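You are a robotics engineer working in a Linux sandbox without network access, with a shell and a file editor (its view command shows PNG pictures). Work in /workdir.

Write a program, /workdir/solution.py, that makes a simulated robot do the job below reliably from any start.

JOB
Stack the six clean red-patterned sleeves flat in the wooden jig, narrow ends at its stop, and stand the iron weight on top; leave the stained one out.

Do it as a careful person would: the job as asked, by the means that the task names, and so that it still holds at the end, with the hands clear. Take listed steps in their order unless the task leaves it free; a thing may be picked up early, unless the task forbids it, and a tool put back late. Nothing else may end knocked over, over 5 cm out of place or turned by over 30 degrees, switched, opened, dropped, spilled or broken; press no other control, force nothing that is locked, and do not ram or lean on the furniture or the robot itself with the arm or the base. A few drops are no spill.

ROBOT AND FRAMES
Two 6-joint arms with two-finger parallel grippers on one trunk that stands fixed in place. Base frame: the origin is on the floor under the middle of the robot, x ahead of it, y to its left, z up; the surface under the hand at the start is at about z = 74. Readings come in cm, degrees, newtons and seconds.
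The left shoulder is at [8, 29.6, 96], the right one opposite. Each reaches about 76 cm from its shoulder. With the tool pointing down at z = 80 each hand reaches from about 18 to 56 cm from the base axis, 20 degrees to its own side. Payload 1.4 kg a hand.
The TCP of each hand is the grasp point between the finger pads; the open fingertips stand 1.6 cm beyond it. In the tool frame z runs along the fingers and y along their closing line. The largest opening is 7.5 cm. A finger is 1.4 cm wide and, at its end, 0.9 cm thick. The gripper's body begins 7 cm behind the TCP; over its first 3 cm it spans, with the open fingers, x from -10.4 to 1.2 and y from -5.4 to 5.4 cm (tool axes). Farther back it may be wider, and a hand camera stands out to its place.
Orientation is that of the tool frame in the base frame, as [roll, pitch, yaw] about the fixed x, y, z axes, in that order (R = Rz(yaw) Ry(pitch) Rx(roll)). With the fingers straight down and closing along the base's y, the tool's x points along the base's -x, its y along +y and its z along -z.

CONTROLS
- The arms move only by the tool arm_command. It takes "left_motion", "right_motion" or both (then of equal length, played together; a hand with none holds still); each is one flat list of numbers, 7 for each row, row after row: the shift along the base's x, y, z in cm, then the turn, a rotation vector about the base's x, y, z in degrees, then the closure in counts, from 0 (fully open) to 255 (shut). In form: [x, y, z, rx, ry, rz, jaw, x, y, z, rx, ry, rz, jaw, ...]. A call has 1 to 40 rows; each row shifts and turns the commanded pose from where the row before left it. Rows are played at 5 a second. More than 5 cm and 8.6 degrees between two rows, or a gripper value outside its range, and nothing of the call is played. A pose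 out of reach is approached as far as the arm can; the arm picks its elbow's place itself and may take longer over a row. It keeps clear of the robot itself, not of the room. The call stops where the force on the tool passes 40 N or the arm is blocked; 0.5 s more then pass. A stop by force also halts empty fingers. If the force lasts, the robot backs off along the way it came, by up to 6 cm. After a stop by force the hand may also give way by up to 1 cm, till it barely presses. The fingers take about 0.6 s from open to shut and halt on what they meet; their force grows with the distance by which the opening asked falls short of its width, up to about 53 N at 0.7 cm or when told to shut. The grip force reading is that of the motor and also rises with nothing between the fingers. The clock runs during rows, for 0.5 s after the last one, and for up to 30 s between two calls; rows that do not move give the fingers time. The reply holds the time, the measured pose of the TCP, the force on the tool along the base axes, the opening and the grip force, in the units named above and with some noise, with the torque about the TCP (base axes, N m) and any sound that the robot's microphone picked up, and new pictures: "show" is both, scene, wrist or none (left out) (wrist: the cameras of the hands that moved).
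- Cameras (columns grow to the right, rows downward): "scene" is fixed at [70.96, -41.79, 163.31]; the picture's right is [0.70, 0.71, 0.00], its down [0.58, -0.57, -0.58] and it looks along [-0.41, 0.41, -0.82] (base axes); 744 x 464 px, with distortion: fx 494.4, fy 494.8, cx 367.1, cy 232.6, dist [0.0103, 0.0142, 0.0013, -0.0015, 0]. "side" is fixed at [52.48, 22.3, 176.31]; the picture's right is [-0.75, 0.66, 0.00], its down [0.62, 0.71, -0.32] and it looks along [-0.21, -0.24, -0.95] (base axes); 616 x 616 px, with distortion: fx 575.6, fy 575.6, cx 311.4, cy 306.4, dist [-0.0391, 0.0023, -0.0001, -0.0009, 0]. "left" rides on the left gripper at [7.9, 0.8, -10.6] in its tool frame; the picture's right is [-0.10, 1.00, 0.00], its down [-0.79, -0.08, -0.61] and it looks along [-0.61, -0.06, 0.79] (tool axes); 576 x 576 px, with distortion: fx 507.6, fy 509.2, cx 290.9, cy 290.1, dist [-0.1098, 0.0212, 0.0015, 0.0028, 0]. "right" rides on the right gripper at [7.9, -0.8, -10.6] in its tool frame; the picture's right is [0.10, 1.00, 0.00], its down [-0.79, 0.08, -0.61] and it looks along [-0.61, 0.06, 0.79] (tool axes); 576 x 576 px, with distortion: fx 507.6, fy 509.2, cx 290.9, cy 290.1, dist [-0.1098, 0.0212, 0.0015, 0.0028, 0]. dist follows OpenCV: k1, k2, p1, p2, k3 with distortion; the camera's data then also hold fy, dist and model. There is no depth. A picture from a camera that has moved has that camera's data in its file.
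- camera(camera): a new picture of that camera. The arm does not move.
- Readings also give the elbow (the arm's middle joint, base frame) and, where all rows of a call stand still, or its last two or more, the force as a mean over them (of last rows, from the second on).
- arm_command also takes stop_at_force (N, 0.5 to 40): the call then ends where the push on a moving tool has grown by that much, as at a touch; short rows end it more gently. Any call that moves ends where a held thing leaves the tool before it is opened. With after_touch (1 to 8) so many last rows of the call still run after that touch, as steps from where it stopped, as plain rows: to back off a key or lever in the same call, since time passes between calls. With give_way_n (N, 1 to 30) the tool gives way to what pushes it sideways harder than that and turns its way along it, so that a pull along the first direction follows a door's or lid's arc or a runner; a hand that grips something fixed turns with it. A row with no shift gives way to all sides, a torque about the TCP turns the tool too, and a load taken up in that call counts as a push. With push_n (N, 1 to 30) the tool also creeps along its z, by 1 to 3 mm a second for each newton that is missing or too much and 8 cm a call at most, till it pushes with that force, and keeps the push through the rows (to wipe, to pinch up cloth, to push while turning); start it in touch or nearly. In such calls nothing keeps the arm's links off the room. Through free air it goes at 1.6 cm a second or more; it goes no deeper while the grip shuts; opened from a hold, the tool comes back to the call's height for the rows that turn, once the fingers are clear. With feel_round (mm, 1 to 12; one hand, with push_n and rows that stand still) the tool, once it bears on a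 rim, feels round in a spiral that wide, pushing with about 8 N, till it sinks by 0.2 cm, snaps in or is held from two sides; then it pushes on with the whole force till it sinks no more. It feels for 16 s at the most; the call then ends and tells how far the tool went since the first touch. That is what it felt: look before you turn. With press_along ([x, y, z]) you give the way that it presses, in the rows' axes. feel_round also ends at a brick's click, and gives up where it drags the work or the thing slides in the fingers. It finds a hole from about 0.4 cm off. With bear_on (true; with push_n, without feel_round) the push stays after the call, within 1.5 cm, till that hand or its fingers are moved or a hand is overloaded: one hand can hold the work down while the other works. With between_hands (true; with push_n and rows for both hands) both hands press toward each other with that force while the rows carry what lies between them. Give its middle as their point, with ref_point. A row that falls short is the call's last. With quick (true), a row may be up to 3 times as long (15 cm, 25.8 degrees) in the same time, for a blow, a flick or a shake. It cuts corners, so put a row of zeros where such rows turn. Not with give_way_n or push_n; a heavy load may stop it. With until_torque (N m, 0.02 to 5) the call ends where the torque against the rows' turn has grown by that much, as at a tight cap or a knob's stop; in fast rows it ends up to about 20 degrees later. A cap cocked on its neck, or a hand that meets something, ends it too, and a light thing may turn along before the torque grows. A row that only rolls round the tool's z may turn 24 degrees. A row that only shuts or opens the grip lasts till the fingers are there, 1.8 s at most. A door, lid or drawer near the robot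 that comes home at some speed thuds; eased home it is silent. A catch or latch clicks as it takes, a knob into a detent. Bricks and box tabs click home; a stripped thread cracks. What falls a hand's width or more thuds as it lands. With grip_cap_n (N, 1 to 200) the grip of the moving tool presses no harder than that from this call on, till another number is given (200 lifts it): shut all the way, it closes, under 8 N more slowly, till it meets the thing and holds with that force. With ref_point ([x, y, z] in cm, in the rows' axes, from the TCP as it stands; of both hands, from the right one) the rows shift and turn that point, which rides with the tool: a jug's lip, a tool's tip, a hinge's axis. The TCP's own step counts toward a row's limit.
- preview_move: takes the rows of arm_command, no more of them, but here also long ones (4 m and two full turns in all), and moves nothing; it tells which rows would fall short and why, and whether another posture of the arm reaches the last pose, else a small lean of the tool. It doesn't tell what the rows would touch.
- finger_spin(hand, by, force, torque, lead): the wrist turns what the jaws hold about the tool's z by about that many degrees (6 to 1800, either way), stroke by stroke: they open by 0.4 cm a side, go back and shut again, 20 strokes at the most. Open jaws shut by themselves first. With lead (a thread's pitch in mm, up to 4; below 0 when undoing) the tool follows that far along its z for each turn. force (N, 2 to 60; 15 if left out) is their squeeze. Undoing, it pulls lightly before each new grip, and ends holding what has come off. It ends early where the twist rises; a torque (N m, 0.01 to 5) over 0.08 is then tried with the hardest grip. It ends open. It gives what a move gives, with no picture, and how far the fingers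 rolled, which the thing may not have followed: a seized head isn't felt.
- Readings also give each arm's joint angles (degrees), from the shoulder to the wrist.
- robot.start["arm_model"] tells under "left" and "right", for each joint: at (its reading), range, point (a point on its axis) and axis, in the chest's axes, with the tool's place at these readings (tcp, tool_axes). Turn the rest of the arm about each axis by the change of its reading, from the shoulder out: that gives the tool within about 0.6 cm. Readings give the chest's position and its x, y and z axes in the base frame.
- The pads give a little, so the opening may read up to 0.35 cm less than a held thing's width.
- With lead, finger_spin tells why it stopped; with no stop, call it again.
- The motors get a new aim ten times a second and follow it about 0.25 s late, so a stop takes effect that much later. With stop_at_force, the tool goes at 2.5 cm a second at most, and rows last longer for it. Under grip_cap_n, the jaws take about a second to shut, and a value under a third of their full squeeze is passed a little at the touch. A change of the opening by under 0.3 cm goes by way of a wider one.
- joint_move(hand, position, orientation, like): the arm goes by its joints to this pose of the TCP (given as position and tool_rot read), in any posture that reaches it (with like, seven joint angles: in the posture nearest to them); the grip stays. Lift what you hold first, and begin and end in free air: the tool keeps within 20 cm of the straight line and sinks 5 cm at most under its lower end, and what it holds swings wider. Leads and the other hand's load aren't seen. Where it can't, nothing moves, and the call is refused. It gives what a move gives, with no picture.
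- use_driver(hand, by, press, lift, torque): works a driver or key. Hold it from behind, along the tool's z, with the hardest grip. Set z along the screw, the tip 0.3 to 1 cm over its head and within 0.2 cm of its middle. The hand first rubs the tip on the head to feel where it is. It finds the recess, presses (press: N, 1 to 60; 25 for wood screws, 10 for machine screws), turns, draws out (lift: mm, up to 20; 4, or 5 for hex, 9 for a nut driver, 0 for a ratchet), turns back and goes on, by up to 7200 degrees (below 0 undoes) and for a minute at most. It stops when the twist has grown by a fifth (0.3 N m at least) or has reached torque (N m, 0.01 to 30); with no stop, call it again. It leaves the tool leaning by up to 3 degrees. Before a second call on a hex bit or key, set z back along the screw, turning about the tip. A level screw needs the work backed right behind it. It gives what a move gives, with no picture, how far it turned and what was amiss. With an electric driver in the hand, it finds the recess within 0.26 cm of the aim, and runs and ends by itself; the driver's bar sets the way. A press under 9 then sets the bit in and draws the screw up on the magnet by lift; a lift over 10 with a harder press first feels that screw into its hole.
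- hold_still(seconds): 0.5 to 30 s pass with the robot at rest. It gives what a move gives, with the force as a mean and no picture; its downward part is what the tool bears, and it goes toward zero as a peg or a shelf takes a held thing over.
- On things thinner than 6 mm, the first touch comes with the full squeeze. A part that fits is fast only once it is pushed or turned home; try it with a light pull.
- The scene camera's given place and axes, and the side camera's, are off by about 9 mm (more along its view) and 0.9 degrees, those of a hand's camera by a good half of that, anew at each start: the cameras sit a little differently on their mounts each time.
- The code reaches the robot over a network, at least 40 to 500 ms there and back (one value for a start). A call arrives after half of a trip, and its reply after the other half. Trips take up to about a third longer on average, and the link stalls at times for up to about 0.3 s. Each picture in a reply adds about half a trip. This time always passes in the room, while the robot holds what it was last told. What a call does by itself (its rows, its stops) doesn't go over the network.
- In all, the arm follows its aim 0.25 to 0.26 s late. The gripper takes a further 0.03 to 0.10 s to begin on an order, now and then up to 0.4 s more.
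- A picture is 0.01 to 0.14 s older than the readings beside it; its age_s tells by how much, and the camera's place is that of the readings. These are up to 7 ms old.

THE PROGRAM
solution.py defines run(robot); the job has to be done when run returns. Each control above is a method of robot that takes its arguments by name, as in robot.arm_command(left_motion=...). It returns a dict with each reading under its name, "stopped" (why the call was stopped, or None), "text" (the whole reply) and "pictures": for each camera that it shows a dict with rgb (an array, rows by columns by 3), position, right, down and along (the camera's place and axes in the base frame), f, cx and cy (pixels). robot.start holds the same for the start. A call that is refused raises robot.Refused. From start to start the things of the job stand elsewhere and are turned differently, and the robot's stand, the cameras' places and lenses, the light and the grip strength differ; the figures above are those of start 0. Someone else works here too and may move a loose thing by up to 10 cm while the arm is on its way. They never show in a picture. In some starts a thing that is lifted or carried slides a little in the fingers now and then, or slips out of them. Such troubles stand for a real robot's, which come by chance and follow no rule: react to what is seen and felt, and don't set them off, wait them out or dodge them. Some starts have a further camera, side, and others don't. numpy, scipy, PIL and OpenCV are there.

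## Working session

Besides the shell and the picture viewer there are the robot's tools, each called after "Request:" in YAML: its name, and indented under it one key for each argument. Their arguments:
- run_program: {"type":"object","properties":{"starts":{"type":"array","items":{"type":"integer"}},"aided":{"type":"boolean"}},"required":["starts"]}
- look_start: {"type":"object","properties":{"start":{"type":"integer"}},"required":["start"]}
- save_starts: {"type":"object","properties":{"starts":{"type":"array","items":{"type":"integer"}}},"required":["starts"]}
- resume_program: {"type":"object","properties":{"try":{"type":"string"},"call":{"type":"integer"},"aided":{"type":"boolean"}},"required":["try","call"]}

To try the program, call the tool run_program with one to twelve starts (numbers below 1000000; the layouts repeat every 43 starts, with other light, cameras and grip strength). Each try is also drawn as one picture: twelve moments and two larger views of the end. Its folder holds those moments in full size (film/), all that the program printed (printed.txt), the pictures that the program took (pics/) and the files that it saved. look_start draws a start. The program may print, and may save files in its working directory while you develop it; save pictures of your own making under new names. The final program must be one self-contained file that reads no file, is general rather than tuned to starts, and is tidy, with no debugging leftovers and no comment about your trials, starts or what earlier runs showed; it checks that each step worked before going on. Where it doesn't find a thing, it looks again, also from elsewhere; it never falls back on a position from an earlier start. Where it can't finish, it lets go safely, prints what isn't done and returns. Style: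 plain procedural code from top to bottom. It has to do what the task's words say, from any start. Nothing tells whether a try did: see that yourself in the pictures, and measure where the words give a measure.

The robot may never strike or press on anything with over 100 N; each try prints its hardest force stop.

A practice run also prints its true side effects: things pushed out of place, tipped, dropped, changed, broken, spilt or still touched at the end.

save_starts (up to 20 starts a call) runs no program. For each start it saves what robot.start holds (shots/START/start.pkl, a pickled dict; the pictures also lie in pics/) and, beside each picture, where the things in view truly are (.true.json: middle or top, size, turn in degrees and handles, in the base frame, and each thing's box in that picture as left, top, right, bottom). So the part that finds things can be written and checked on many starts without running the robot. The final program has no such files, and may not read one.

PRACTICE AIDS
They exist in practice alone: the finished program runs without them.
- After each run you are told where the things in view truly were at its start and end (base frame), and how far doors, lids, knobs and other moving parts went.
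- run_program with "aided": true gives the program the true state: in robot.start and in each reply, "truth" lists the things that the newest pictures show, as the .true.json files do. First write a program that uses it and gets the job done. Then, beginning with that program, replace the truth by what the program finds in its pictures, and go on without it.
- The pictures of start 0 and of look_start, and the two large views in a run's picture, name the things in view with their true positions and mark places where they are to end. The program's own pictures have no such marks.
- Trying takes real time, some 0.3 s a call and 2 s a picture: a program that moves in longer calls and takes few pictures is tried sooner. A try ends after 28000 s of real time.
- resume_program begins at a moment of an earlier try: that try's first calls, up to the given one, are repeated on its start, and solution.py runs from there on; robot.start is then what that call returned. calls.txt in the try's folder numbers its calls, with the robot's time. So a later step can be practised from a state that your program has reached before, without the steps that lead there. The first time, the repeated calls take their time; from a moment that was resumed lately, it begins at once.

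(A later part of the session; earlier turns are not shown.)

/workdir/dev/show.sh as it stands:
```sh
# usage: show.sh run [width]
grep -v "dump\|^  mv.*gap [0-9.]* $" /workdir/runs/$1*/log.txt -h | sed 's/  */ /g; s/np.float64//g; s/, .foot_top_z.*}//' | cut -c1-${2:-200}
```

Request:
run_program:
  starts: [0,3,11]
  aided: true

```text
start 0: the program ran to its end; ended at 170 s after 87 calls; force stops 0; side effects: none; picture: runs/038_start0/film.png
truly, at the start (base frame, cm): red-patterned sleeve middle [38.4, 39.2, 75.0]; red-patterned sleeve middle [38.7, 31.9, 75.0]; red-patterned sleeve middle [39.0, 25.1, 75.0]; red-patterned sleeve middle [38.4, 17.9, 75.0]; red-patterned sleeve middle [39.0, 4.0, 75.0]; red-patterned sleeve middle [38.4, -3.1, 75.0]; round iron weight middle [55.5, -6.5, 76.3], turned -180.0 degrees; red locking key middle [28.5, -37.0, 75.0], turned -83.0 degrees; red locking key middle [36.5, -37.0, 75.0], turned -98.0 degrees; steel printing frame middle [31.0, -54.5, 74.9], turned -90.0 degrees; spit picture block middle [47.8, -41.5, 75.2], turned -2.0 degrees; stained red-patterned sleeve middle [38.7, 11.2, 75.0]; letter r block middle [47.8, -48.0, 75.2], turned -96.0 degrees; letter a block middle [47.8, -35.0, 75.2], turned -87.0 degrees; letter o block middle [55.5, -40.5, 75.2], turned -85.0 degrees; letter a block middle [55.5, -46.1, 75.2], turned 88.0 degrees
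truly, at the end (base frame, cm): red-patterned sleeve middle [38.4, 39.2, 75.0]; red-patterned sleeve middle [38.7, 31.9, 75.0]; red-patterned sleeve middle [39.0, 25.1, 75.0]; red-patterned sleeve middle [38.4, 17.9, 75.0]; red-patterned sleeve middle [38.5, -20.0, 75.3]; red-patterned sleeve middle [38.5, -19.6, 75.2]; round iron weight middle [55.5, -6.5, 76.3], turned -180.0 degrees; red locking key middle [28.5, -37.0, 75.0], turned -83.0 degrees; red locking key middle [36.5, -37.0, 75.0], turned -98.0 degrees; steel printing frame middle [31.0, -54.5, 74.9], turned -90.0 degrees; spit picture block middle [47.8, -41.5, 75.2], turned -2.0 degrees; letter r block middle [47.8, -48.0, 75.2], turned -96.0 degrees; letter a block middle [47.8, -35.0, 75.2], turned -87.0 degrees; letter o block middle [55.5, -40.5, 75.2], turned -85.0 degrees; letter a block middle [55.5, -46.1, 75.2], turned 88.0 degrees; letter m block middle [55.5, -35.0, 75.2], turned -94.0 degrees
Not done: sleeve 3 of the row does not slide

start 3: the program ran to its end; ended at 417 s after 195 calls; force stops 0; side effects: none; picture: runs/038_start3/film.png
truly, at the start (base frame, cm): red-patterned sleeve middle [33.4, 44.2, 75.0]; red-patterned sleeve middle [33.7, 36.9, 75.0]; red-patterned sleeve middle [34.0, 30.1, 75.0]; red-patterned sleeve middle [33.4, 22.9, 75.0]; red-patterned sleeve middle [34.0, 8.9, 75.0]; red-patterned sleeve middle [33.4, 1.8, 75.0]; round iron weight middle [51.8, 5.4, 76.3], turned -63.0 degrees; red locking key middle [31.5, -32.0, 75.0], turned -98.0 degrees; red locking key middle [23.5, -32.0, 75.0], turned -83.0 degrees; spit picture block middle [42.8, -36.5, 75.2], turned -2.0 degrees; letter r block middle [42.8, -43.0, 75.2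], turned -96.0 degrees; steel printing frame middle [26.0, -49.5, 74.9], turned -90.0 degrees; letter a block middle [42.8, -30.0, 75.2], turned -87.0 degrees; stained red-patterned sleeve middle [33.7, 16.1, 75.0]; letter o block middle [50.5, -35.6, 75.2], turned -85.0 degrees; letter a block middle [50.5, -41.1, 75.2], turned 88.0 degrees
truly, at the end (base frame, cm): red-patterned sleeve middle [34.0, -14.8, 75.5]; red-patterned sleeve middle [33.5, -14.7, 75.5]; red-patterned sleeve middle [33.4, -14.5, 75.4]; red-patterned sleeve middle [33.5, -14.3, 75.3]; red-patterned sleeve middle [33.4, -14.3, 75.2]; round iron weight middle [33.2, -15.6, 77.8], turned -90.0 degrees; red locking key middle [31.5, -32.0, 75.0], turned -98.0 degrees; red locking key middle [23.5, -32.0, 75.0], turned -83.0 degrees; steel printing frame middle [26.0, -49.5, 74.9], turned -90.0 degrees; spit picture block middle [42.8, -36.5, 75.2], turned -2.0 degrees; letter r block middle [42.8, -43.0, 75.2], turned -96.0 degrees; stained red-patterned sleeve middle [33.5, 15.5, 75.0]; letter a block middle [42.8, -30.0, 75.2], turned -87.0 degrees; letter o block middle [50.5, -35.6, 75.2], turned -85.0 degrees; letter a block middle [50.5, -41.1, 75.2], turned 88.0 degrees; letter m block middle [50.5, -30.0, 75.2], turned -94.0 degrees

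start 11: the program ran to its end; ended at 292 s after 161 calls; force stops 0; side effects: none; picture: runs/038_start11/film.png
truly, at the start (base frame, cm): red-patterned sleeve middle [43.4, 39.2, 75.0]; red-patterned sleeve middle [43.7, 31.9, 75.0]; red-patterned sleeve middle [44.0, 25.1, 75.0]; red-patterned sleeve middle [43.4, 17.9, 75.0]; red-patterned sleeve middle [44.0, 4.0, 75.0]; red-patterned sleeve middle [43.4, -3.1, 75.0]; round iron weight middle [70.1, -8.1, 76.3], turned -48.0 degrees; red locking key middle [33.5, -37.0, 75.0], turned -83.0 degrees; red locking key middle [41.5, -37.0, 75.0], turned -98.0 degrees; steel printing frame middle [36.0, -54.5, 74.9], turned -90.0 degrees; stained red-patterned sleeve middle [43.7, 11.2, 75.0]; spit picture block middle [52.8, -41.5, 75.2], turned -2.0 degrees; letter r block middle [52.8, -48.0, 75.2], turned -96.0 degrees; letter a block middle [52.8, -35.0, 75.2], turned -87.0 degrees; letter o block middle [60.5, -40.5, 75.2], turned -85.0 degrees; letter a block middle [60.5, -46.1, 75.2], turned 88.0 degrees
truly, at the end (base frame, cm): red-patterned sleeve middle [43.4, 39.0, 75.0]; red-patterned sleeve middle [38.9, -1.7, 74.9]; red-patterned sleeve middle [43.9, -19.8, 75.4]; red-patterned sleeve middle [43.5, -19.7, 75.4]; red-patterned sleeve middle [43.4, -19.9, 75.3]; red-patterned sleeve middle [43.8, -19.5, 75.2]; round iron weight middle [70.1, -8.1, 76.3], turned -48.0 degrees; red locking key middle [33.5, -37.0, 75.0], turned -83.0 degrees; steel printing frame middle [36.0, -54.5, 74.9], turned -90.0 degrees; red locking key middle [41.5, -37.0, 75.0], turned -98.0 degrees; stained red-patterned sleeve middle [42.9, -8.8, 75.1]; spit picture block middle [52.8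, -41.5, 75.2], turned -2.0 degrees; letter r block middle [52.8, -48.0, 75.2], turned -96.0 degrees; letter a block middle [52.8, -35.0, 75.2], turned -87.0 degrees; letter o block middle [60.5, -40.5, 75.2], turned -85.0 degrees; letter a block middle [60.5, -46.1, 75.2], turned 88.0 degrees
Not done: sleeve 6 of the row does not slide
```

```bash
cd /workdir; sed -n '/SLEEVE 2/,$p' runs/038_start0/log.txt | grep -v dump | sed 's/  */ /g; s/np.float64//g' | cut -c1-150 | head -50
```

```text
SLEEVE 2
 mv r t 93.9 err [ 0.92 -0.37 -0.37] [-1.11 -1.81 -0.96] F [-3.5 3.6 -0.4] gap 7.5 
 mv l t 96.3 err [-0.42 0.08 -0.46] [0.03 1.39 0.14] F [1.6 0.3 2.5] gap 7.48 
 cam [ 0.5 -2. -0. ] [-0.89 1.06 -0.16 -2.14 -4.19 -0.47] 245 1.0
 sleeve 2 [ 0.07 31.09 -0.47] [ 0.07 0.24 -0.09 -0.43 0.14 -0.18] 276 [1. 1.] blot 11.0625
 drag [ 0.11 -15.09 0.47] (0, -8, (-42.79286216911704))
 mv l t 99.5 err [-0.19 0.23 -0.03] [ 0.42 0.21 -0.02] F [0.7 0.7 3. ] gap 0.0 
 mv l t 101.2 err [-0.17 0.21 1.54] [ 0.42 0.35 -0.03] F [ 0.4 0.6 14. ] gap 0.0 
 touch [-0.18 0.22 0.53] -1.0095374843759575
 mv l t 104.9 err [ 0.62 -0.12 0.96] [-0.25 -1.28 -0.27] F [-5.2 7.9 3.7] gap 0.0 
 mv l t 106.3 err [ 0.54 -0.48 0.22] [-1.03 -1.22 0.24] F [-0.2 0.9 -2.2] gap 0.0 
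 TRUE dragged s[ 0.7 12.8 20.8] z0.1 [-0.1 37.5 -0.4] z0.1 [ 0.5 44.5 0.2] z0.1 [ 0.2 51.5 -0.4] z0.1 [-0.1 58.5 0.6] z0.1
 mv l t 108.8 err [-0.02 -0.01 0. ] [ 0.18 0.07 -0.12] F [ 4.6 -6.3 -0.7] gap 7.51 
 cam [ 0. 0. -0.] [-0.55 -0.33 -0.74 0.05 -0.33 -0.39] 214 0.8
 cam [-0.6 0.3 -0. ] [ 0.05 -0.64 -0.74 0.07 -0.34 -0.38] 214 0.8
 cam [-0.5 0.5 -0. ] [-0.05 -0.87 -0.75 0.11 -0.33 -0.4 ] 214 0.82
 sleeve 2 [ 0.55 12.71 20.74] [ 0.01 -0.03 -0.02 0.02 0. 0.03] 308 [0.96 0.99] blot 11.5625
 drag [ 0.58 3.3 -20.74] (0, -16, (-63.43014857975926))
 mv l t 113.2 err [-0.06 0.15 -0.11] [0.26 0.36 0.08] F [-0.3 -2.1 2.6] gap 0.03 
 mv l t 114.8 err [ 0.05 -0.22 1.24] [-0.17 -0.21 -0.09] F [ 3.3 -1.7 8. ] gap 0.03 
 touch [-0.03 -0.23 0.32] -0.9208357187189506
 mv l t 117.2 err [ 0.4 -0.39 0.64] [-0.92 -0.81 0.24] F [-7.9 7.4 0.7] gap 0.03 
 mv l t 118.4 err [ 0.57 -0.52 0.64] [-1.27 -1.22 -0.12] F [ 9.5 -6.5 0.1] gap 0.03 
 mv l t 119.8 err [ 0.68 -0.46 0.45] [-1.21 -1.82 0.05] F [-0.8 0.8 -1.9] gap 0.03 
 TRUE dragged s[ 0.6 13. 17.4] z0.1 [-0.1 37.5 -0.4] z0.1 [ 0.5 44.5 0.2] z0.1 [ 0.2 51.5 -0.4] z0.1 [-0.1 58.5 0.6] z0.1
 mv l t 122.4 err [0.17 0.12 0.13] [ 0.17 -0.45 -0.35] F [ 6.5 -6.2 1.6] gap 7.43 
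 cam [ 0. 0. -0.] [ 0.08 -0.1 -0.12 0.36 -0.1 0.42] 238 0.81
 cam [ 0. 0.3 -0. ] [ 0.08 -0.4 -0.12 0.36 -0.1 0.42] 238 0.81
 cam [ 0. 0. -0.] [ 0.08 -0.12 -0.12 0.39 -0.1 0.43] 238 0.82
 sleeve 2 [ 0.55 12.91 17.26] [ 0.03 0.17 0. -0.36 0.1 -0.08] 336 [0.93 0.99] blot 10.1875
 drag [ 0.56 3.06 -17.26] (0, -16, (-60.288613970232944))
 mv l t 126.5 err [-0.23 0.07 -0.11] [ 0.07 0.12 -0.02] F [ 0.5 -1.4 3. ] gap 0.01 
 mv l t 128.1 err [-0.26 0.18 1.08] [0.28 0.19 0. ] F [-2.6 0.3 7.8] gap 0.01 
 touch [-0.2 0.26 0.16] -0.9208357187189506
 mv l t 130.3 err [ 0.45 -0.21 0.63] [-0.8 -0.76 0.28] F [-8.3 7.9 2.1] gap 0.01 
 mv l t 131.5 err [ 0.67 -0.3 0.68] [-0.92 -0.95 0.11] F [ 8.1 -6.4 0.6] gap 0.01 
 mv l t 132.9 err [ 0.55 -0.53 0.2 ] [-1.09 -1.26 0.16] F [-0.8 0.5 -2. ] gap 0.01 
 TRUE dragged s[ 1.4 9.8 23.6] z0.1 [-0.1 37.5 -0.4] z0.1 [ 0.5 44.5 0.2] z0.1 [ 0.2 51.5 -0.4] z0.1 [-0.1 58.5 0.6] z0.1
 mv l t 135.5 err [-0.03 0.03 -0.04] [0.03 0.16 0.26] F [ 6.6 -5.6 -0.2] gap 7.52 
 cam [ 0. 0. -0.] [-0.03 -0.37 -0.03 0.72 -0.15 0.06] 228 0.79
 cam [ 0. 0. -0.] [-0.04 -0.44 -0.04 0.85 -0.16 0.1 ] 228 0.79
 cam [ 0. 0.5 -0. ] [-0.04 -0.99 -0.04 0.95 -0.19 0.13] 227 0.78
 sleeve 2 [ 1.34 9.7 23.47] [ 0.03 0.3 -0. -0.62 0.02 -0.06] 340 [0.92 1.02] blot 8.0
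 drag [ 1.66 6.15 -23.47] (0, -16, (-67.00548545663929))
 mv l t 139.7 err [-0.16 0.14 -0.1 ] [ 0.13 0.47 -0.06] F [ 0.8 -1.3 2.1] gap 0.0 
 mv l t 141.3 err [-0.1 0.08 1.1 ] [-0.09 0.12 -0.04] F [-2.9 1.2 6.7] gap 0.0 
 touch [-0.06 0.11 0.18] -0.9208357187189506
 mv l t 143.9 err [ 0.44 -0.27 0.59] [-0.52 -0.78 0.44] F [-5.6 7.2 1.5] gap 0.0 
 mv l t 145.4 err [ 0.37 -0.3 0.35] [-0.76 -1.22 0.01] F [-1.7 2.1 -3.5] gap 0.0 
 TRUE dragged s[ 2.1 8.4 27.2] z0.1 [-0.1 37.5 -0.4] z0.1 [ 0.5 44.5 0.2] z0.1 [ 0.2 51.5 -0.4] z0.1 [-0.1 58.5 0.6] z0.1
```

```bash
cd /workdir && sh dev/show.sh 038_start11 170 | grep -v "slid\| cam \|HELD before"
```

```text
SLEEVE 0
 sleeve 0 [-0.24 16.53 -0.96] [-0. -0.01 -0.01 0.05 -0.04 -0. ] 128 [0.98 0.99] blot 0.0
 TRUE [-0.1 16.5 -0.6] z0.1 [ 0.5 23.5 -0.2] z0.1 s[ 0.2 30.5 0.6] z0.1 [-0.1 37.5 -0.4] z0.1 [ 0.5 44.5 0.2] z0.1 [ 0.2 51.5 -0.4] z0.1 [-0.1 58.5 0.6] z0.1
 touch [-0.18 0.07 -0.76] -1.4
 shut 15.57 [15.01 -2.05 1.41] 0.15
 HELD low tip [15.2 -3.3 2.5] NF [0.3 2.8 0.2] NN [ 0.4 -2.6 1.6] WN [27. -5.6 2.5] WF [27. 6.2 0.2] C [14. 0.2 1.2]
 TRUE laid [ 0.5 -0.3 0.9] z0.3
 faults [0. 0.21 0. 0.13] [12 16 14 16] [0.1 0.1 0.1 0.1 0.1 0.1 0.1 0.2 0.2]
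SLEEVE 1
 sleeve 1 [ 0.37 23.67 0.45] [ 0. 0.02 0. -0.1 0.01 -0.04] 148 [1.01 0.99] blot 0.0
 touch [-0.11 -0.01 -0.69] -1.4
 shut 15.07 [14.87 -2.23 1.39] 0.17
 HELD low tip [14.8 -3.4 2.6] NF [-0.1 2.1 0.2] NN [-0. -3.3 1.9] WN [26.6 -6.1 2.1] WF [26.6 5.7 0.3] C [13.6 -0.3 1.3]
 TRUE laid [-0. -0.5 0.2] z0.6 [ 0.2 -0.2 0.9] z0.3
 faults [0. 0. 0.09 0.12] [13 16 14 16] [-0.1 -0.1 -0.2 -0.1 -0.1 -0.2 -0.2 -0.1 -0.1]
SLEEVE 2
 sleeve 2 [-0.07 31.13 -2.89] [ 0.06 0.17 -0.13 -0.38 0.09 -0.07] 271 [1. 1.] blot 7.0
 drag [ 0.67 -15.12 2.89] (0, -8, (-35.226667252810316))
 touch [ 0.03 0. -0.88] -1.0095374843759575
 touch [ 0.03 0.03 -0.93] -1.5095374843759575
 TRUE dragged s[ 0.6 11.2 25.7] z0.1 [-0.2 37.5 -0.4] z0.1 [ 0.5 44.5 0.2] z0.1 [ 0.2 51.5 -0.4] z0.1 [-0.1 58.5 0.6] z0.1
 sleeve 2 [-1.86 16.64 11.08] [-0. 0.2 0.04 -0.37 -0.04 0.04] 262 [0.76 0.1 ] blot 3.0625
 sleeve 2 [ 0.48 11.14 25.63] [-0. 0.1 -0.04 -0.23 -0.12 0.09] 418 [0.95 1. ] blot 9.0625
 drag [ 1.71 4.57 -25.63] (0, -8, (-70.46168201679987))
 touch [-0.23 0.84 -0.88] -1.0095374843759575
 touch [-0.29 0.82 -0.92] -1.5095374843759575
 TRUE dragged s[-0.1 13.2 15.2] z0.1 [-0.2 37.5 -0.4] z0.1 [ 0.5 44.5 0.2] z0.1 [ 0.2 51.5 -0.4] z0.1 [-0.1 58.5 0.6] z0.1
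 sleeve 2 [-0.22 13.16 15.21] [ 0.03 0.3 0.05 -0.58 0.13 -0.12] 312 [0.94 1.01] blot 11.25
 drag [ 0.76 2.74 -15.21] (0, -8, (-60.04942582645118))
 touch [ 0.02 0.36 -0.73] -1.0095374843759575
 touch [-0.23 0.19 -0.73] -1.5095374843759575
 TRUE dragged s[-0.2 15.7 1.7] z0.1 [-0.2 37.5 -0.4] z0.1 [ 0.5 44.5 0.2] z0.1 [ 0.2 51.5 -0.4] z0.1 [-0.1 58.5 0.6] z0.1
 sleeve 2 [-0.38 15.81 1.71] [ 0.04 0.22 0.04 -0.44 0.19 -0.11] 299 [0.92 1.02] blot 11.4375
SLEEVE 3
 sleeve 3 [-0.26 37.27 -0.85] [-0. 0. -0.01 -0.01 -0.02 0.04] 127 [1.03 0.99] blot 0.0
 touch [-0.05 0.04 -0.58] -1.4
 shut 15.48 [15.63 -1.9 2.09] 0.17
 HELD low tip [15.5 -3.4 2.5] NF [0.2 1.8 0.3] NN [ 0.4 -3.5 2.3] WN [27.3 -5.6 3.1] WF [26.9 6. 0.2] C [14. -0.3 1.4]
 TRUE laid [ 0.2 -0.6 0.6] z0.6 [-0.1 -0.5 0.2] z0.5 [ 0.2 -0.2 0.9] z0.2
 faults [0. 0.03 0.13 0.04] [12 16 14 16] [-0.3 -0.3 -0.3 -0.3 -0.2 -0.2 -0.2 -0.2 -0.2]
SLEEVE 4
 sleeve 4 [ 0.39 44.81 0.07] [ 0.07 -0.08 -0.11 -0.65 0.1 -0.32] 209 [1.01 1. ] blot 0.0
 drag [ -0.01 -14.31 -0.07] (0, -8, (-20.363446060482406))
 touch [-0.3 0.03 -0.78] -1.0095374843759575
 touch [-0.3 0.03 -0.83] -1.5095374843759575
 TRUE dragged s[-0.2 15.7 1.7] z0.1 [ 0.6 31.2 -0.9] z0.1 [ 0.2 51.5 -0.4] z0.1 [-0.2 58.5 0.6] z0.1
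 sleeve 4 [ 0.44 33.02 -1.04] [ 0.16 2.03 0.03 -0.42 0.53 -0.35] 225 [0.97 1.01] blot 0.0
 drag [ 0.02 -2.52 1.04] (0, -8, (-27.471240816243967))
 touch [-0.39 0.33 -0.6 ] -1.0095374843759575
 TRUE dragged s[-0.2 15.7 1.7] z0.1 [ 0.4 29.3 0. ] z0.1 [ 0.2 51.5 -0.4] z0.1 [-0.2 58.5 0.6] z0.1
 sleeve 4 [ 0.14 29.46 0.11] [ 0.1 0.05 0.1 0.08 0.56 -0.03] 181 [0.98 1.01] blot 0.0
 sleeve 4 [ 0.15 29.19 -0.61] [-0.02 -0. -0.04 -0.11 -0.17 -0.08] 226 [0.99 1. ] blot 0.0
 touch [-0.11 -0.13 -0.62] -1.4
 shut 15.3 [15.05 -2.51 1.6 ] 0.14
 HELD low tip [15. -3.5 2.5] NF [0.4 2.2 0.3] NN [ 0.5 -3.1 1.9] WN [27.3 -5.8 2.5] WF [27. 5.9 0.3] C [14. -0.1 1.3]
 TRUE laid [-0.1 -0.5 1.1] z0.6 [-0.1 -0.5 0.4] z0.6 [ 0.4 -0.4 0.6] z0.6 [ 0.2 -0.2 0.9] z0.3
 faults [0. 0. 0.14 0.05] [13 16 13 16] [-0.1 -0.1 -0.1 -0.1 -0.1 -0.1 -0.1 -0.1 -0.1]
SLEEVE 5
 sleeve 5 [-0.03 52.53 -0.43] [ 0.06 -0.03 -0.12 -0.61 0.06 -0.22] 218 [1. 1.01] blot 0.0
 drag [ 0.15 -22.03 0.43] (0, -8, (-14.130861285399048))
 touch [-0.13 0.07 -0.77] -1.0095374843759575
 touch [-0.15 -0.05 -0.8 ] -1.5095374843759575
 TRUE dragged s[-0.2 15.7 1.7] z0.1 [-0.2 30.9 0. ] z0.1 [-0.1 58.7 -0.9] z0.1
 sleeve 5 [-0.36 35.19 -0.56] [ 0.24 4.41 -0.01 -0.97 0.64 -0.7 ] 229 [0.84 1.01] blot 2.5625
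 drag [ 0.03 -4.69 0.56] (0, -8, (-26.480247529618556))
 touch [-0.03 0.1 -0.35] -1.0095374843759575
 TRUE dragged s[-0.3 15.8 0.6] z0.1 [-1.4 26.6 1.3] z0.1 [-0.1 58.7 -0.9] z0.1
 sleeve 5 [-0.8 29.77 6.66] [-0.35 0. 0.63 2.95 0.26 1.91] 139 [0.49 0.23] blot 1.125
 sleeve 5 [-1.55 26.57 1.28] [ 0.04 0.42 0.2 -0.49 0.31 -0.17] 247 [0.93 1.01] blot 0.0
 drag [ 0.12 3.93 -1.28] (0, -8, (-33.50042784735975))
 touch [-0.03 0.02 -0.62] -1.0095374843759575
 TRUE dragged s[-0.3 15.8 0.6] z0.1 [-1.1 30.2 -0.4] z0.1 [-0.1 58.7 -0.9] z0.1
 sleeve 5 [-1.2 34.62 -1.2 ] [ 0.28 4.52 -0.03 -0.74 0.81 -0.64] 212 [0.87 0.99] blot 3.25
 drag [ 0.05 -4.12 1.2 ] (0, -8, (-26.28041375803803))
 touch [-0.18 0.18 -0.42] -1.0095374843759575
 TRUE dragged s[-0.3 15.8 0.6] z0.1 [-1.8 26.8 0.6] z0.1 [-0.1 58.7 -0.9] z0.1
 sleeve 5 [-1.89 41.13 -0.73] [0.1 6.56 0.43 0.3 1.02 0.28] 168 [0.47 0.77] blot 7.625
 drag [ 0.12 -10.63 0.73] (0, -8, (-22.284478278793802))
 touch [-0.52 -0. -0.05] -1.0095374843759575
 TRUE dragged [-4.4 16.2 6.8] z0.1 [-0.1 58.7 -0.9] z0.1
 TRUE end [-0.1 -0.5 1.1] z0.6 [-0.1 -0.5 0.4] z0.6 [ 0.4 -0.4 0.6] z0.6 [ 0.2 -0.2 0.9] z0.3 s[-0.2 7.1 15.3] z0.6 [-4.4 16.2 6.8] z0.1 [-0.1 58.7 -0.9] z0.1
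```

```bash
cd /workdir; wc -l dev/*.py; cat dev/build.sh
```

```text
    16 dev/ba.py
    29 dev/cam.py
    31 dev/col.py
   173 dev/core.py
     7 dev/crop.py
    51 dev/dbg.py
    80 dev/e1.py
    16 dev/g1.py
    25 dev/kin.py
   101 dev/lib.py
    21 dev/mat.py
    17 dev/mont.py
    89 dev/motion.py
    11 dev/o.py
   312 dev/p1.py
   175 dev/p2.py
   161 dev/p2_033.py
   283 dev/p3.py
   250 dev/p3_033.py
   140 dev/p4.py
   107 dev/p4_033.py
    22 dev/r2.py
    17 dev/r3.py
    16 dev/reach.py
    12 dev/sag.py
    21 dev/stiff.py
    44 dev/t1.py
    60 dev/t2.py
    25 dev/t3.py
     9 dev/t4.py
    21 dev/t5.py
    20 dev/t6.py
    11 dev/t7.py
    14 dev/t8.py
    13 dev/t_tuck.py
   137 dev/t_weight.py
    26 dev/trk.py
     6 dev/v2.py
    24 dev/wt2.py
    14 dev/x.py
    11 dev/zoom.py
  2618 total
cd /workdir/dev; cat p1.py dbg.py p2.py p3.py ${1:-p4.py} > ../solution.py; python3 -c "import ast;ast.parse(open('/workdir/solution.py').read())"
```

```bash
cd /workdir; cat dev/p1.py
```

```text
import itertools

import cv2
import numpy as np
from scipy.ndimage import gaussian_filter1d, map_coordinates
from scipy.optimize import least_squares
from scipy.spatial.transform import Rotation

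# Lengths are in cm and angles in degrees. A flat pose is (x, y, yaw).
DEBUG = []  #D
TABLE, WOOD, PAPER, DARK = range(4)
TOP = 74.0
DECK = TOP + 1.0
FENCE_TOP = DECK + 2.1
FENCES = np.array([(2.2, 9.8), (18.6, 26.2)])
RAILS = (4.0, 11.0, 18.0, 24.4)
WEIGHT = [(3.1, 0, 1.6), (0.7, 1.6, 3.0), (1.3, 3.0, 4.6)]  # radius, bottom and top of its disc, neck and knob
KNOB = np.array([0, 0, 3.7])
SLEEVES = 7
PARKING, STATION = 16.0, 30.5  # from the jig along the rails: for the stained sleeve, and for those beyond the right arm's reach
DOWN = np.diag([-1.0, 1.0, -1.0])
RAKE, EDGE_YAW = -15, -7  # the fingers' slant in the plane of their pads, and the direction of a sleeve's near edge
SCOOP_GAP, HELD = 3.4, 0.06


# ---------------------------------------------------------------- geometry

def turn(x=0.0, y=0.0, z=0.0):
    return Rotation.from_euler("xyz", [x, y, z], degrees=True).as_matrix()


def spin(vector):
    return Rotation.from_rotvec(vector, degrees=True).as_matrix()


def rotvec(axes):
    return Rotation.from_matrix(axes).as_rotvec(degrees=True)


def unit(v):
    return v / np.maximum(np.linalg.norm(v, axis=-1, keepdims=True), 1e-9)


def ramp(value, low, high):
    return np.clip((value - low) / (high - low), 0, 1)


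def span(half, step):
    return np.arange(-round(half / step), round(half / step) + 1) * step


def outof(pose, points):
    """Points given in a flat pose's frame, in the frame around it."""
    return np.asarray(points, float) @ turn(z=pose[2]).T + [pose[0], pose[1], 0]


def into(pose, points):
    return (np.asarray(points, float) - [pose[0], pose[1], 0]) @ turn(z=pose[2])


def relative(frame, pose):
    """A flat pose as seen from another."""
    return np.r_[into(frame, [pose[0], pose[1], 0])[:2], pose[2] - frame[2]]


def absolute(frame, pose):
    return np.r_[outof(frame, [pose[0], pose[1], 0])[:2], pose[2] + frame[2]]


def solid(pose, x, right, left, low, high, kind):
    """A prism between two x, with the y of its right and left sides at each of them."""
    corners = [(x[0], right[0], 0), (x[1], right[1], 0), (x[1], left[1], 0), (x[0], left[0], 0)]
    return {"corners": outof(pose, corners), "low": low, "high": high, "kind": kind}


def fixtures(jig):
    """The jig's board, stop and four fences, then the rails; the origin is the middle of the stop's inner face."""
    parts = [solid(jig, (-1.1, 28.2), (-5.25, -8.0), (5.25, 8.0), TOP, DECK, WOOD),
             solid(jig, (-0.9, 0), (-3, -3), (3, 3), DECK, FENCE_TOP, WOOD)]
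    for x in FENCES:
        inner = 3.45 + 0.12 * x
        parts += [solid(jig, x, inner, inner + 0.9, DECK, FENCE_TOP, WOOD), solid(jig, x, -inner - 0.9, -inner, DECK, FENCE_TOP, WOOD)]
    return parts + [solid(jig, (x - 0.72, x + 0.72), (9.55, 9.55), (65.6, 65.6), TOP, DECK - 0.1, WOOD) for x in RAILS]


def sleeve(pose, height=DECK, margin=0.0):
    """A sleeve; its origin is the middle of its narrow end."""
    half = np.array([3.15, 6.95]) + margin
    return solid(pose, (-0.25 - margin, 27.0 + margin), -half, half, height - 0.02, height, PAPER)


def first_hit(origin, rays, solids):
    """For each ray the index of the solid that it meets first, or -1."""
    nearest, index = np.full(len(rays), np.inf), np.full(len(rays), -1)
    for k, part in enumerate(solids):
        corners = part["corners"]
        normals = np.vstack([np.cross(np.roll(corners, -1, 0) - corners, [0, 0, 1]), [0, 0, 1], [0, 0, -1]])
        room = np.r_[(normals[:4] * corners).sum(1), part["high"], -part["low"]] - normals @ origin
        rate = rays @ normals.T + 1e-12
        enter = np.where(rate < 0, room / rate, 0).max(1)
        hit = (enter < np.where(rate > 0, room / rate, np.inf).min(1)) & (enter < nearest)
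        nearest[hit], index[hit] = enter[hit], k
    return index


# ---------------------------------------------------------------- pictures

def materials(rgb):
    """How much each pixel looks like table, wood, paper or dark metal, with the table as the reference colour."""
    smooth = cv2.GaussianBlur(rgb.astype(np.float32), (0, 0), 0.8)
    level = np.log(smooth + 4)
    spots = cv2.blur(level, (9, 9))[::4, ::4].reshape(-1, 3)
    greenness = spots @ [-0.7, 1, -0.3]
    r, g, b = np.moveaxis(level - np.median(spots[greenness > np.percentile(greenness, 92)], 0), 2, 0)
    table = ramp(r - g, 0.26, 0.1) * ramp(b - g, 0.25, 0.15) * ramp(smooth[..., 0], 235, 205)
    wood = ramp(r - g, 0.15, 0.4) * ramp(b - g, 0.02, -0.1)
    rest = (1 - table) * (1 - wood)
    paper = rest * ramp(r, 0.2, 0.7)
    return np.array([table, wood, paper, np.maximum(rest - paper, ramp(g, -0.65, -1.0))], np.float32)


def project(view, points):
    lens = view["lens"]
    c = (points - view["place"]) @ view["axes"]
    x, y = (np.clip(c[..., k] / np.maximum(c[..., 2], 0.5), -1.5, 1.5) for k in (0, 1))
    k1, k2, p1, p2, k3 = lens.get("dist", np.zeros(5))
    r = x * x + y * y
    gain = 1 + r * (k1 + r * (k2 + r * k3))
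    u = x * gain + 2 * p1 * x * y + p2 * (r + 2 * x * x)
    v = y * gain + 2 * p2 * x * y + p1 * (r + 2 * y * y)
    return np.stack([lens["cx"] + lens["f"] * u, lens["cy"] + lens.get("fy", lens["f"]) * v], -1)


def new_view(picture):
    """A picture with its camera's pose, its materials, and the two maps that step up at wood and at paper."""
    maps = materials(picture["rgb"])
    return {"lens": picture, "maps": maps, "steps": {WOOD: (1 + maps[WOOD] - maps[TABLE]) / 2, PAPER: maps[PAPER]},
            "free": np.pad(np.ones(np.array(maps[0].shape) - 8, np.uint8), 4), "place": np.array(picture["position"], float),
            "axes": np.array([picture["right"], picture["down"], picture["along"]], float).T}


def mask_fingers(view, tcp, axes, gap):
    sections = [(0.8, -0.8, 1.8, 0.5), (1.0, -2.8, -1.0, 1.0), (1.3, -5, -3.4, 1.7), (1.3, -9, -7.0, 3.4)]
    for side, k in itertools.product((-1, 1), range(3)):
        corners = [(x, side * (gap / 2 + y), z) for front, back, z, thick in sections[k:k + 2] for x, y in ((front, -0.12), (front, thick), (back, -0.12))]
        cv2.fillConvexPoly(view["free"], cv2.convexHull(project(view, np.array(corners) @ axes.T + tcp).astype(np.int32)), 0)
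    view["free"][int(project(view, axes @ [1.3, 0, -6.4] + tcp)[1]):] = 0


def sample(image, uv):
    return map_coordinates(image, [uv[..., 1], uv[..., 0]], order=1, mode="nearest", output=float)


def shows(view, points):
    return sample(view["free"], project(view, points)) > 0.9


def sample_steps(steps, kinds, uv):
    values = np.zeros(uv.shape[:-1])
    for kind, image in steps.items():
        values[kinds == kind] = sample(image, uv[kinds == kind])
    return values


def outline(view, solids, wanted, spacing=0.33):
    """Points on the wanted solids' edges where two materials should meet, with normals toward the paper or the wood."""
    points, tangents, owners = [], [], []
    for k in wanted:
        part = solids[k]
        for a, b in zip(part["corners"], np.roll(part["corners"], -1, 0)):
            count = int(np.linalg.norm(b - a) / spacing) + 1
            for z in [part["high"]] + [part["low"]] * (part["kind"] == WOOD):
                points += list(a + np.outer((np.arange(count) + 0.5) / count, b - a) + [0, 0, z])
                tangents += [b - a] * count
                owners += [k] * count
    points, owners = np.array(points), np.array(owners)
    rays = unit(points - view["place"])
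    across = unit(np.cross(rays, tangents))
    hits = np.array([first_hit(view["place"], rays + side * 0.002 * across, solids) for side in (-1, 1)])
    before, after = np.array([part["kind"] for part in solids] + [TABLE])[hits]
    keep = (before != after) & (hits == owners).any(0) & (rays @ view["axes"][:, 2] > 0.55)
    normals = unit(project(view, points + 0.02 * across) - project(view, points)) * np.sign(after - before)[:, None]
    return {"points": points[keep], "normals": normals[keep], "kinds": np.maximum(before, after)[keep], "owners": owners[keep]}


def search(view, edges, pose, grids, gap):
    """The flat pose on a grid around this one at which the edges agree best with the view."""
    steps = {kind: cv2.GaussianBlur(image, (0, 0), gap / 2) for kind, image in view["steps"].items()}
    local, offset, best = into(pose, edges["points"]), gap * edges["normals"][:, None], (-np.inf, pose)
    for dy, dyaw in itertools.product(*grids[1:]):
        tries = pose + np.array([(dx, dy, dyaw) for dx in grids[0]])
        uv = project(view, outof((0, tries[0, 1], tries[0, 2]), local)[:, None] + tries * [1, 0, 0])
        rise = sample_steps(steps, edges["kinds"], uv + offset) - sample_steps(steps, edges["kinds"], uv - offset)
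        score = (rise * np.abs(rise) * sample(view["free"], uv)).sum(0)
        if score.max() > best[0]:
            best = score.max(), tries[score.argmax()]
    return best[1]


def nearest_edges(view, edges, uv, reach):
    """How far along its normal each edge shows in the view, and how clearly."""
    blur = 1.5 + reach / 10
    margin = int(3 * blur)
    offsets = np.arange(-reach - margin, reach + margin + 1)
    line = uv[:, None] + offsets[:, None] * edges["normals"][:, None]
    rise = 2.5 * blur * gaussian_filter1d(sample_steps(view["steps"], edges["kinds"], line), blur, order=1) * sample(view["free"], line)
    offsets, rise = offsets[margin:-margin], rise[:, margin:-margin]
    k = np.clip((rise * (1 - 0.3 * (offsets / reach) ** 2)).argmax(1), 1, len(offsets) - 2)
    a, b, c = (rise[np.arange(len(k)), k + j] for j in (-1, 0, 1))
    return offsets[k] + 0.5 * np.clip((a - c) / np.minimum(a - 2 * b + c, -1e-6), -1, 1), b


def shifted(view, pivot, change):
    rotation = spin(change[3:6])
    return dict(view, place=rotation @ (view["place"] - pivot) + pivot + change[:3], axes=rotation @ view["axes"])


def fit(view, pivot, doubt, reaches, solids, wanted, pose=None):
    """Fit the view's camera, and with a pose also the sleeve that lies there, to the edges in the picture.

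    The camera shifts and turns about the pivot within about doubt (cm, degrees). Returns that change, the sleeve's pose,
    the number of edge points found on the solids, and the share found of those on the solids and of those on the sleeve."""
    x, sigma = np.zeros(9), np.r_[np.repeat(doubt, 3), 1.0, 1.0, 3.0]
    start = np.zeros(3) if pose is None else pose
    extra = [] if pose is None else [len(solids)]
    for reach in reaches:
        now = shifted(view, pivot, x)
        edges = outline(now, solids + [sleeve(start + x[6:], DECK + 0.03)][:len(extra)], list(wanted) + extra)
        uv = project(now, edges["points"])
        offset, clear = nearest_edges(now, edges, uv, reach)
        own, local, weight = edges["owners"] == len(solids), into(start + x[6:], edges["points"]), 1.0 * (clear > 0.4)

        def misses(x):
            points = np.where(own[:, None], outof(start + x[6:], local), edges["points"])
            return np.r_[weight * (((project(shifted(view, pivot, x), points) - uv) * edges["normals"]).sum(1) - offset), 1.5 * x / sigma]

        x = least_squares(misses, x, loss="cauchy", f_scale=0.25 * reach + 0.5, max_nfev=10).x
    found, expected = (weight > 0) & (np.abs(misses(x)[:-9]) < 2.5), shows(now, edges["points"])
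    shares = [(found & part).sum() / max((expected & part).sum(), 12) for part in (~own, own)]
    if DEBUG: DEBUG[0](shifted(view, pivot, x), edges, found)  #D
    return x[:6], start + x[6:], (found & ~own).sum(), shares


def find_mount(picture, tcp, axes, gap):
    """Place and axes of a hand's camera in the tool frame, corrected by where the fingertips show."""
    view = new_view(picture)
    dark = -np.log(cv2.GaussianBlur(picture["rgb"].astype(np.float32), (0, 0), 0.8).max(2) + 10)
    view["steps"] = {DARK: -np.exp(-dark)}
    chain = np.array([(-0.55, 0.06, 1.36), (0.6, 0.06, 1.5), (0.6, 0.37, 1.5), (0.6, 0.68, -0.35)]) + [0, gap / 2, 0]
    along = np.concatenate([k + (np.arange(n) + 0.5) / n for k, n in enumerate((8, 5, 8))])
    side = np.repeat([-1, 1], len(along))[:, None]

    def pixels(shift, ahead=0.0):
        points = np.tile(np.transpose([np.interp(along + ahead, range(4), c) for c in chain.T]), (2, 1))
        return project(view, (points * np.where([0, 1, 0], side, 1) - shift) @ axes.T + tcp)

    uv = pixels(np.zeros(3))
    edges = {"normals": unit(pixels(np.zeros(3), 0.02) - uv)[:, ::-1] * [-1, 1] * side, "kinds": np.full(len(uv), DARK)}
    tries = np.array(list(itertools.product(span(56, 2), repeat=2)))
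    for finger in np.split(np.arange(len(uv)), 2):
        inner, outer = (sample(dark, uv[finger] + tries[:, None] + s * edges["normals"][finger]) for s in (2.5, -2.5))
        uv[finger] += tries[(np.clip(inner - outer, -0.5, 0.5).mean(1) - 0.5 * inner.std(1)).argmax()]
    shift = least_squares(lambda s: (pixels(s) - uv).ravel(), np.zeros(3)).x
    for reach in (5, 3):
        uv = pixels(shift)
        offset, _ = nearest_edges(view, edges, uv, reach)
        shift = least_squares(lambda s: ((pixels(s) - uv) * edges["normals"]).sum(1) - offset, shift, loss="soft_l1", f_scale=0.5).x
    return axes.T @ (view["place"] - tcp) + shift, axes.T @ view["axes"]


def blot(view, pose):
    """The area of solid brown that the view shows on a sleeve."""
    x, y = np.meshgrid(np.arange(1, 26, 0.25), span(6, 0.25))
    points = outof(pose, np.dstack([x, y, np.full_like(x, DECK)]))
    brown = (sample(view["maps"][WOOD], project(view, points)) > 0.5) & shows(view, points) & (np.abs(y) < 2 + 0.12 * x)
    return cv2.erode(brown.astype(np.uint8), np.ones((5, 5))).sum() / 16


def ring(radius, height, count=24):
    angles = np.arange(count) * 2 * np.pi / count
    return np.stack([radius * np.cos(angles), radius * np.sin(angles), np.full(count, height)], 1)


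def spot_weight(view, around, room, step=0.7):
    """The foot of the weight, searched within this room of a point at the same height, and how well it matches (0 to 1)."""
    feet = np.add(around, [(x, y, 0) for x in span(room[0], step) for y in span(room[1], step)])
    inside, outside = np.vstack([ring(2.5, 1.6, 12), ring(1.3, 1.6, 6), ring(0.6, 4.6, 3)]), ring(4.3, 0.8, 16)
    score = np.zeros(len(feet))
    for points, wanted in ((inside, view["maps"][DARK]), (outside, 1 - view["maps"][DARK])):
        uv = project(view, feet[:, None] + points)
        seen = sample(view["free"], uv)
        score += (sample(wanted, uv) * seen).sum(1) / np.maximum(seen.sum(1), 0.7 * len(points))
    return feet[score.argmax()], score.max() - 1


def fit_weight(view, foot):
    """Shift the weight in all three directions until its silhouette covers the iron in the view."""
    gain = (2 * view["maps"][DARK] - 1) * view["free"]

    def cover(foot):
        mask = np.zeros(gain.shape, np.uint8)
        for radius, low, high in WEIGHT:
            uv = project(view, foot + np.vstack([ring(radius, low), ring(radius, high)]))
            cv2.fillConvexPoly(mask, cv2.convexHull(np.round(16 * uv).astype(np.int32)), 1, shift=4)
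        return gain[mask > 0].sum()

    sight = unit(foot - view["place"])
    steps = np.array([view["axes"][:, 0], np.cross(sight, view["axes"][:, 0]), 2 * sight])
    for size in (0.4, 0.4, 0.4, 0.2, 0.2, 0.2, 0.1, 0.1, 0.05):
        for step in steps:
            foot = max((foot + s * size * step for s in (0, -1, 1)), key=cover)
    return foot
```

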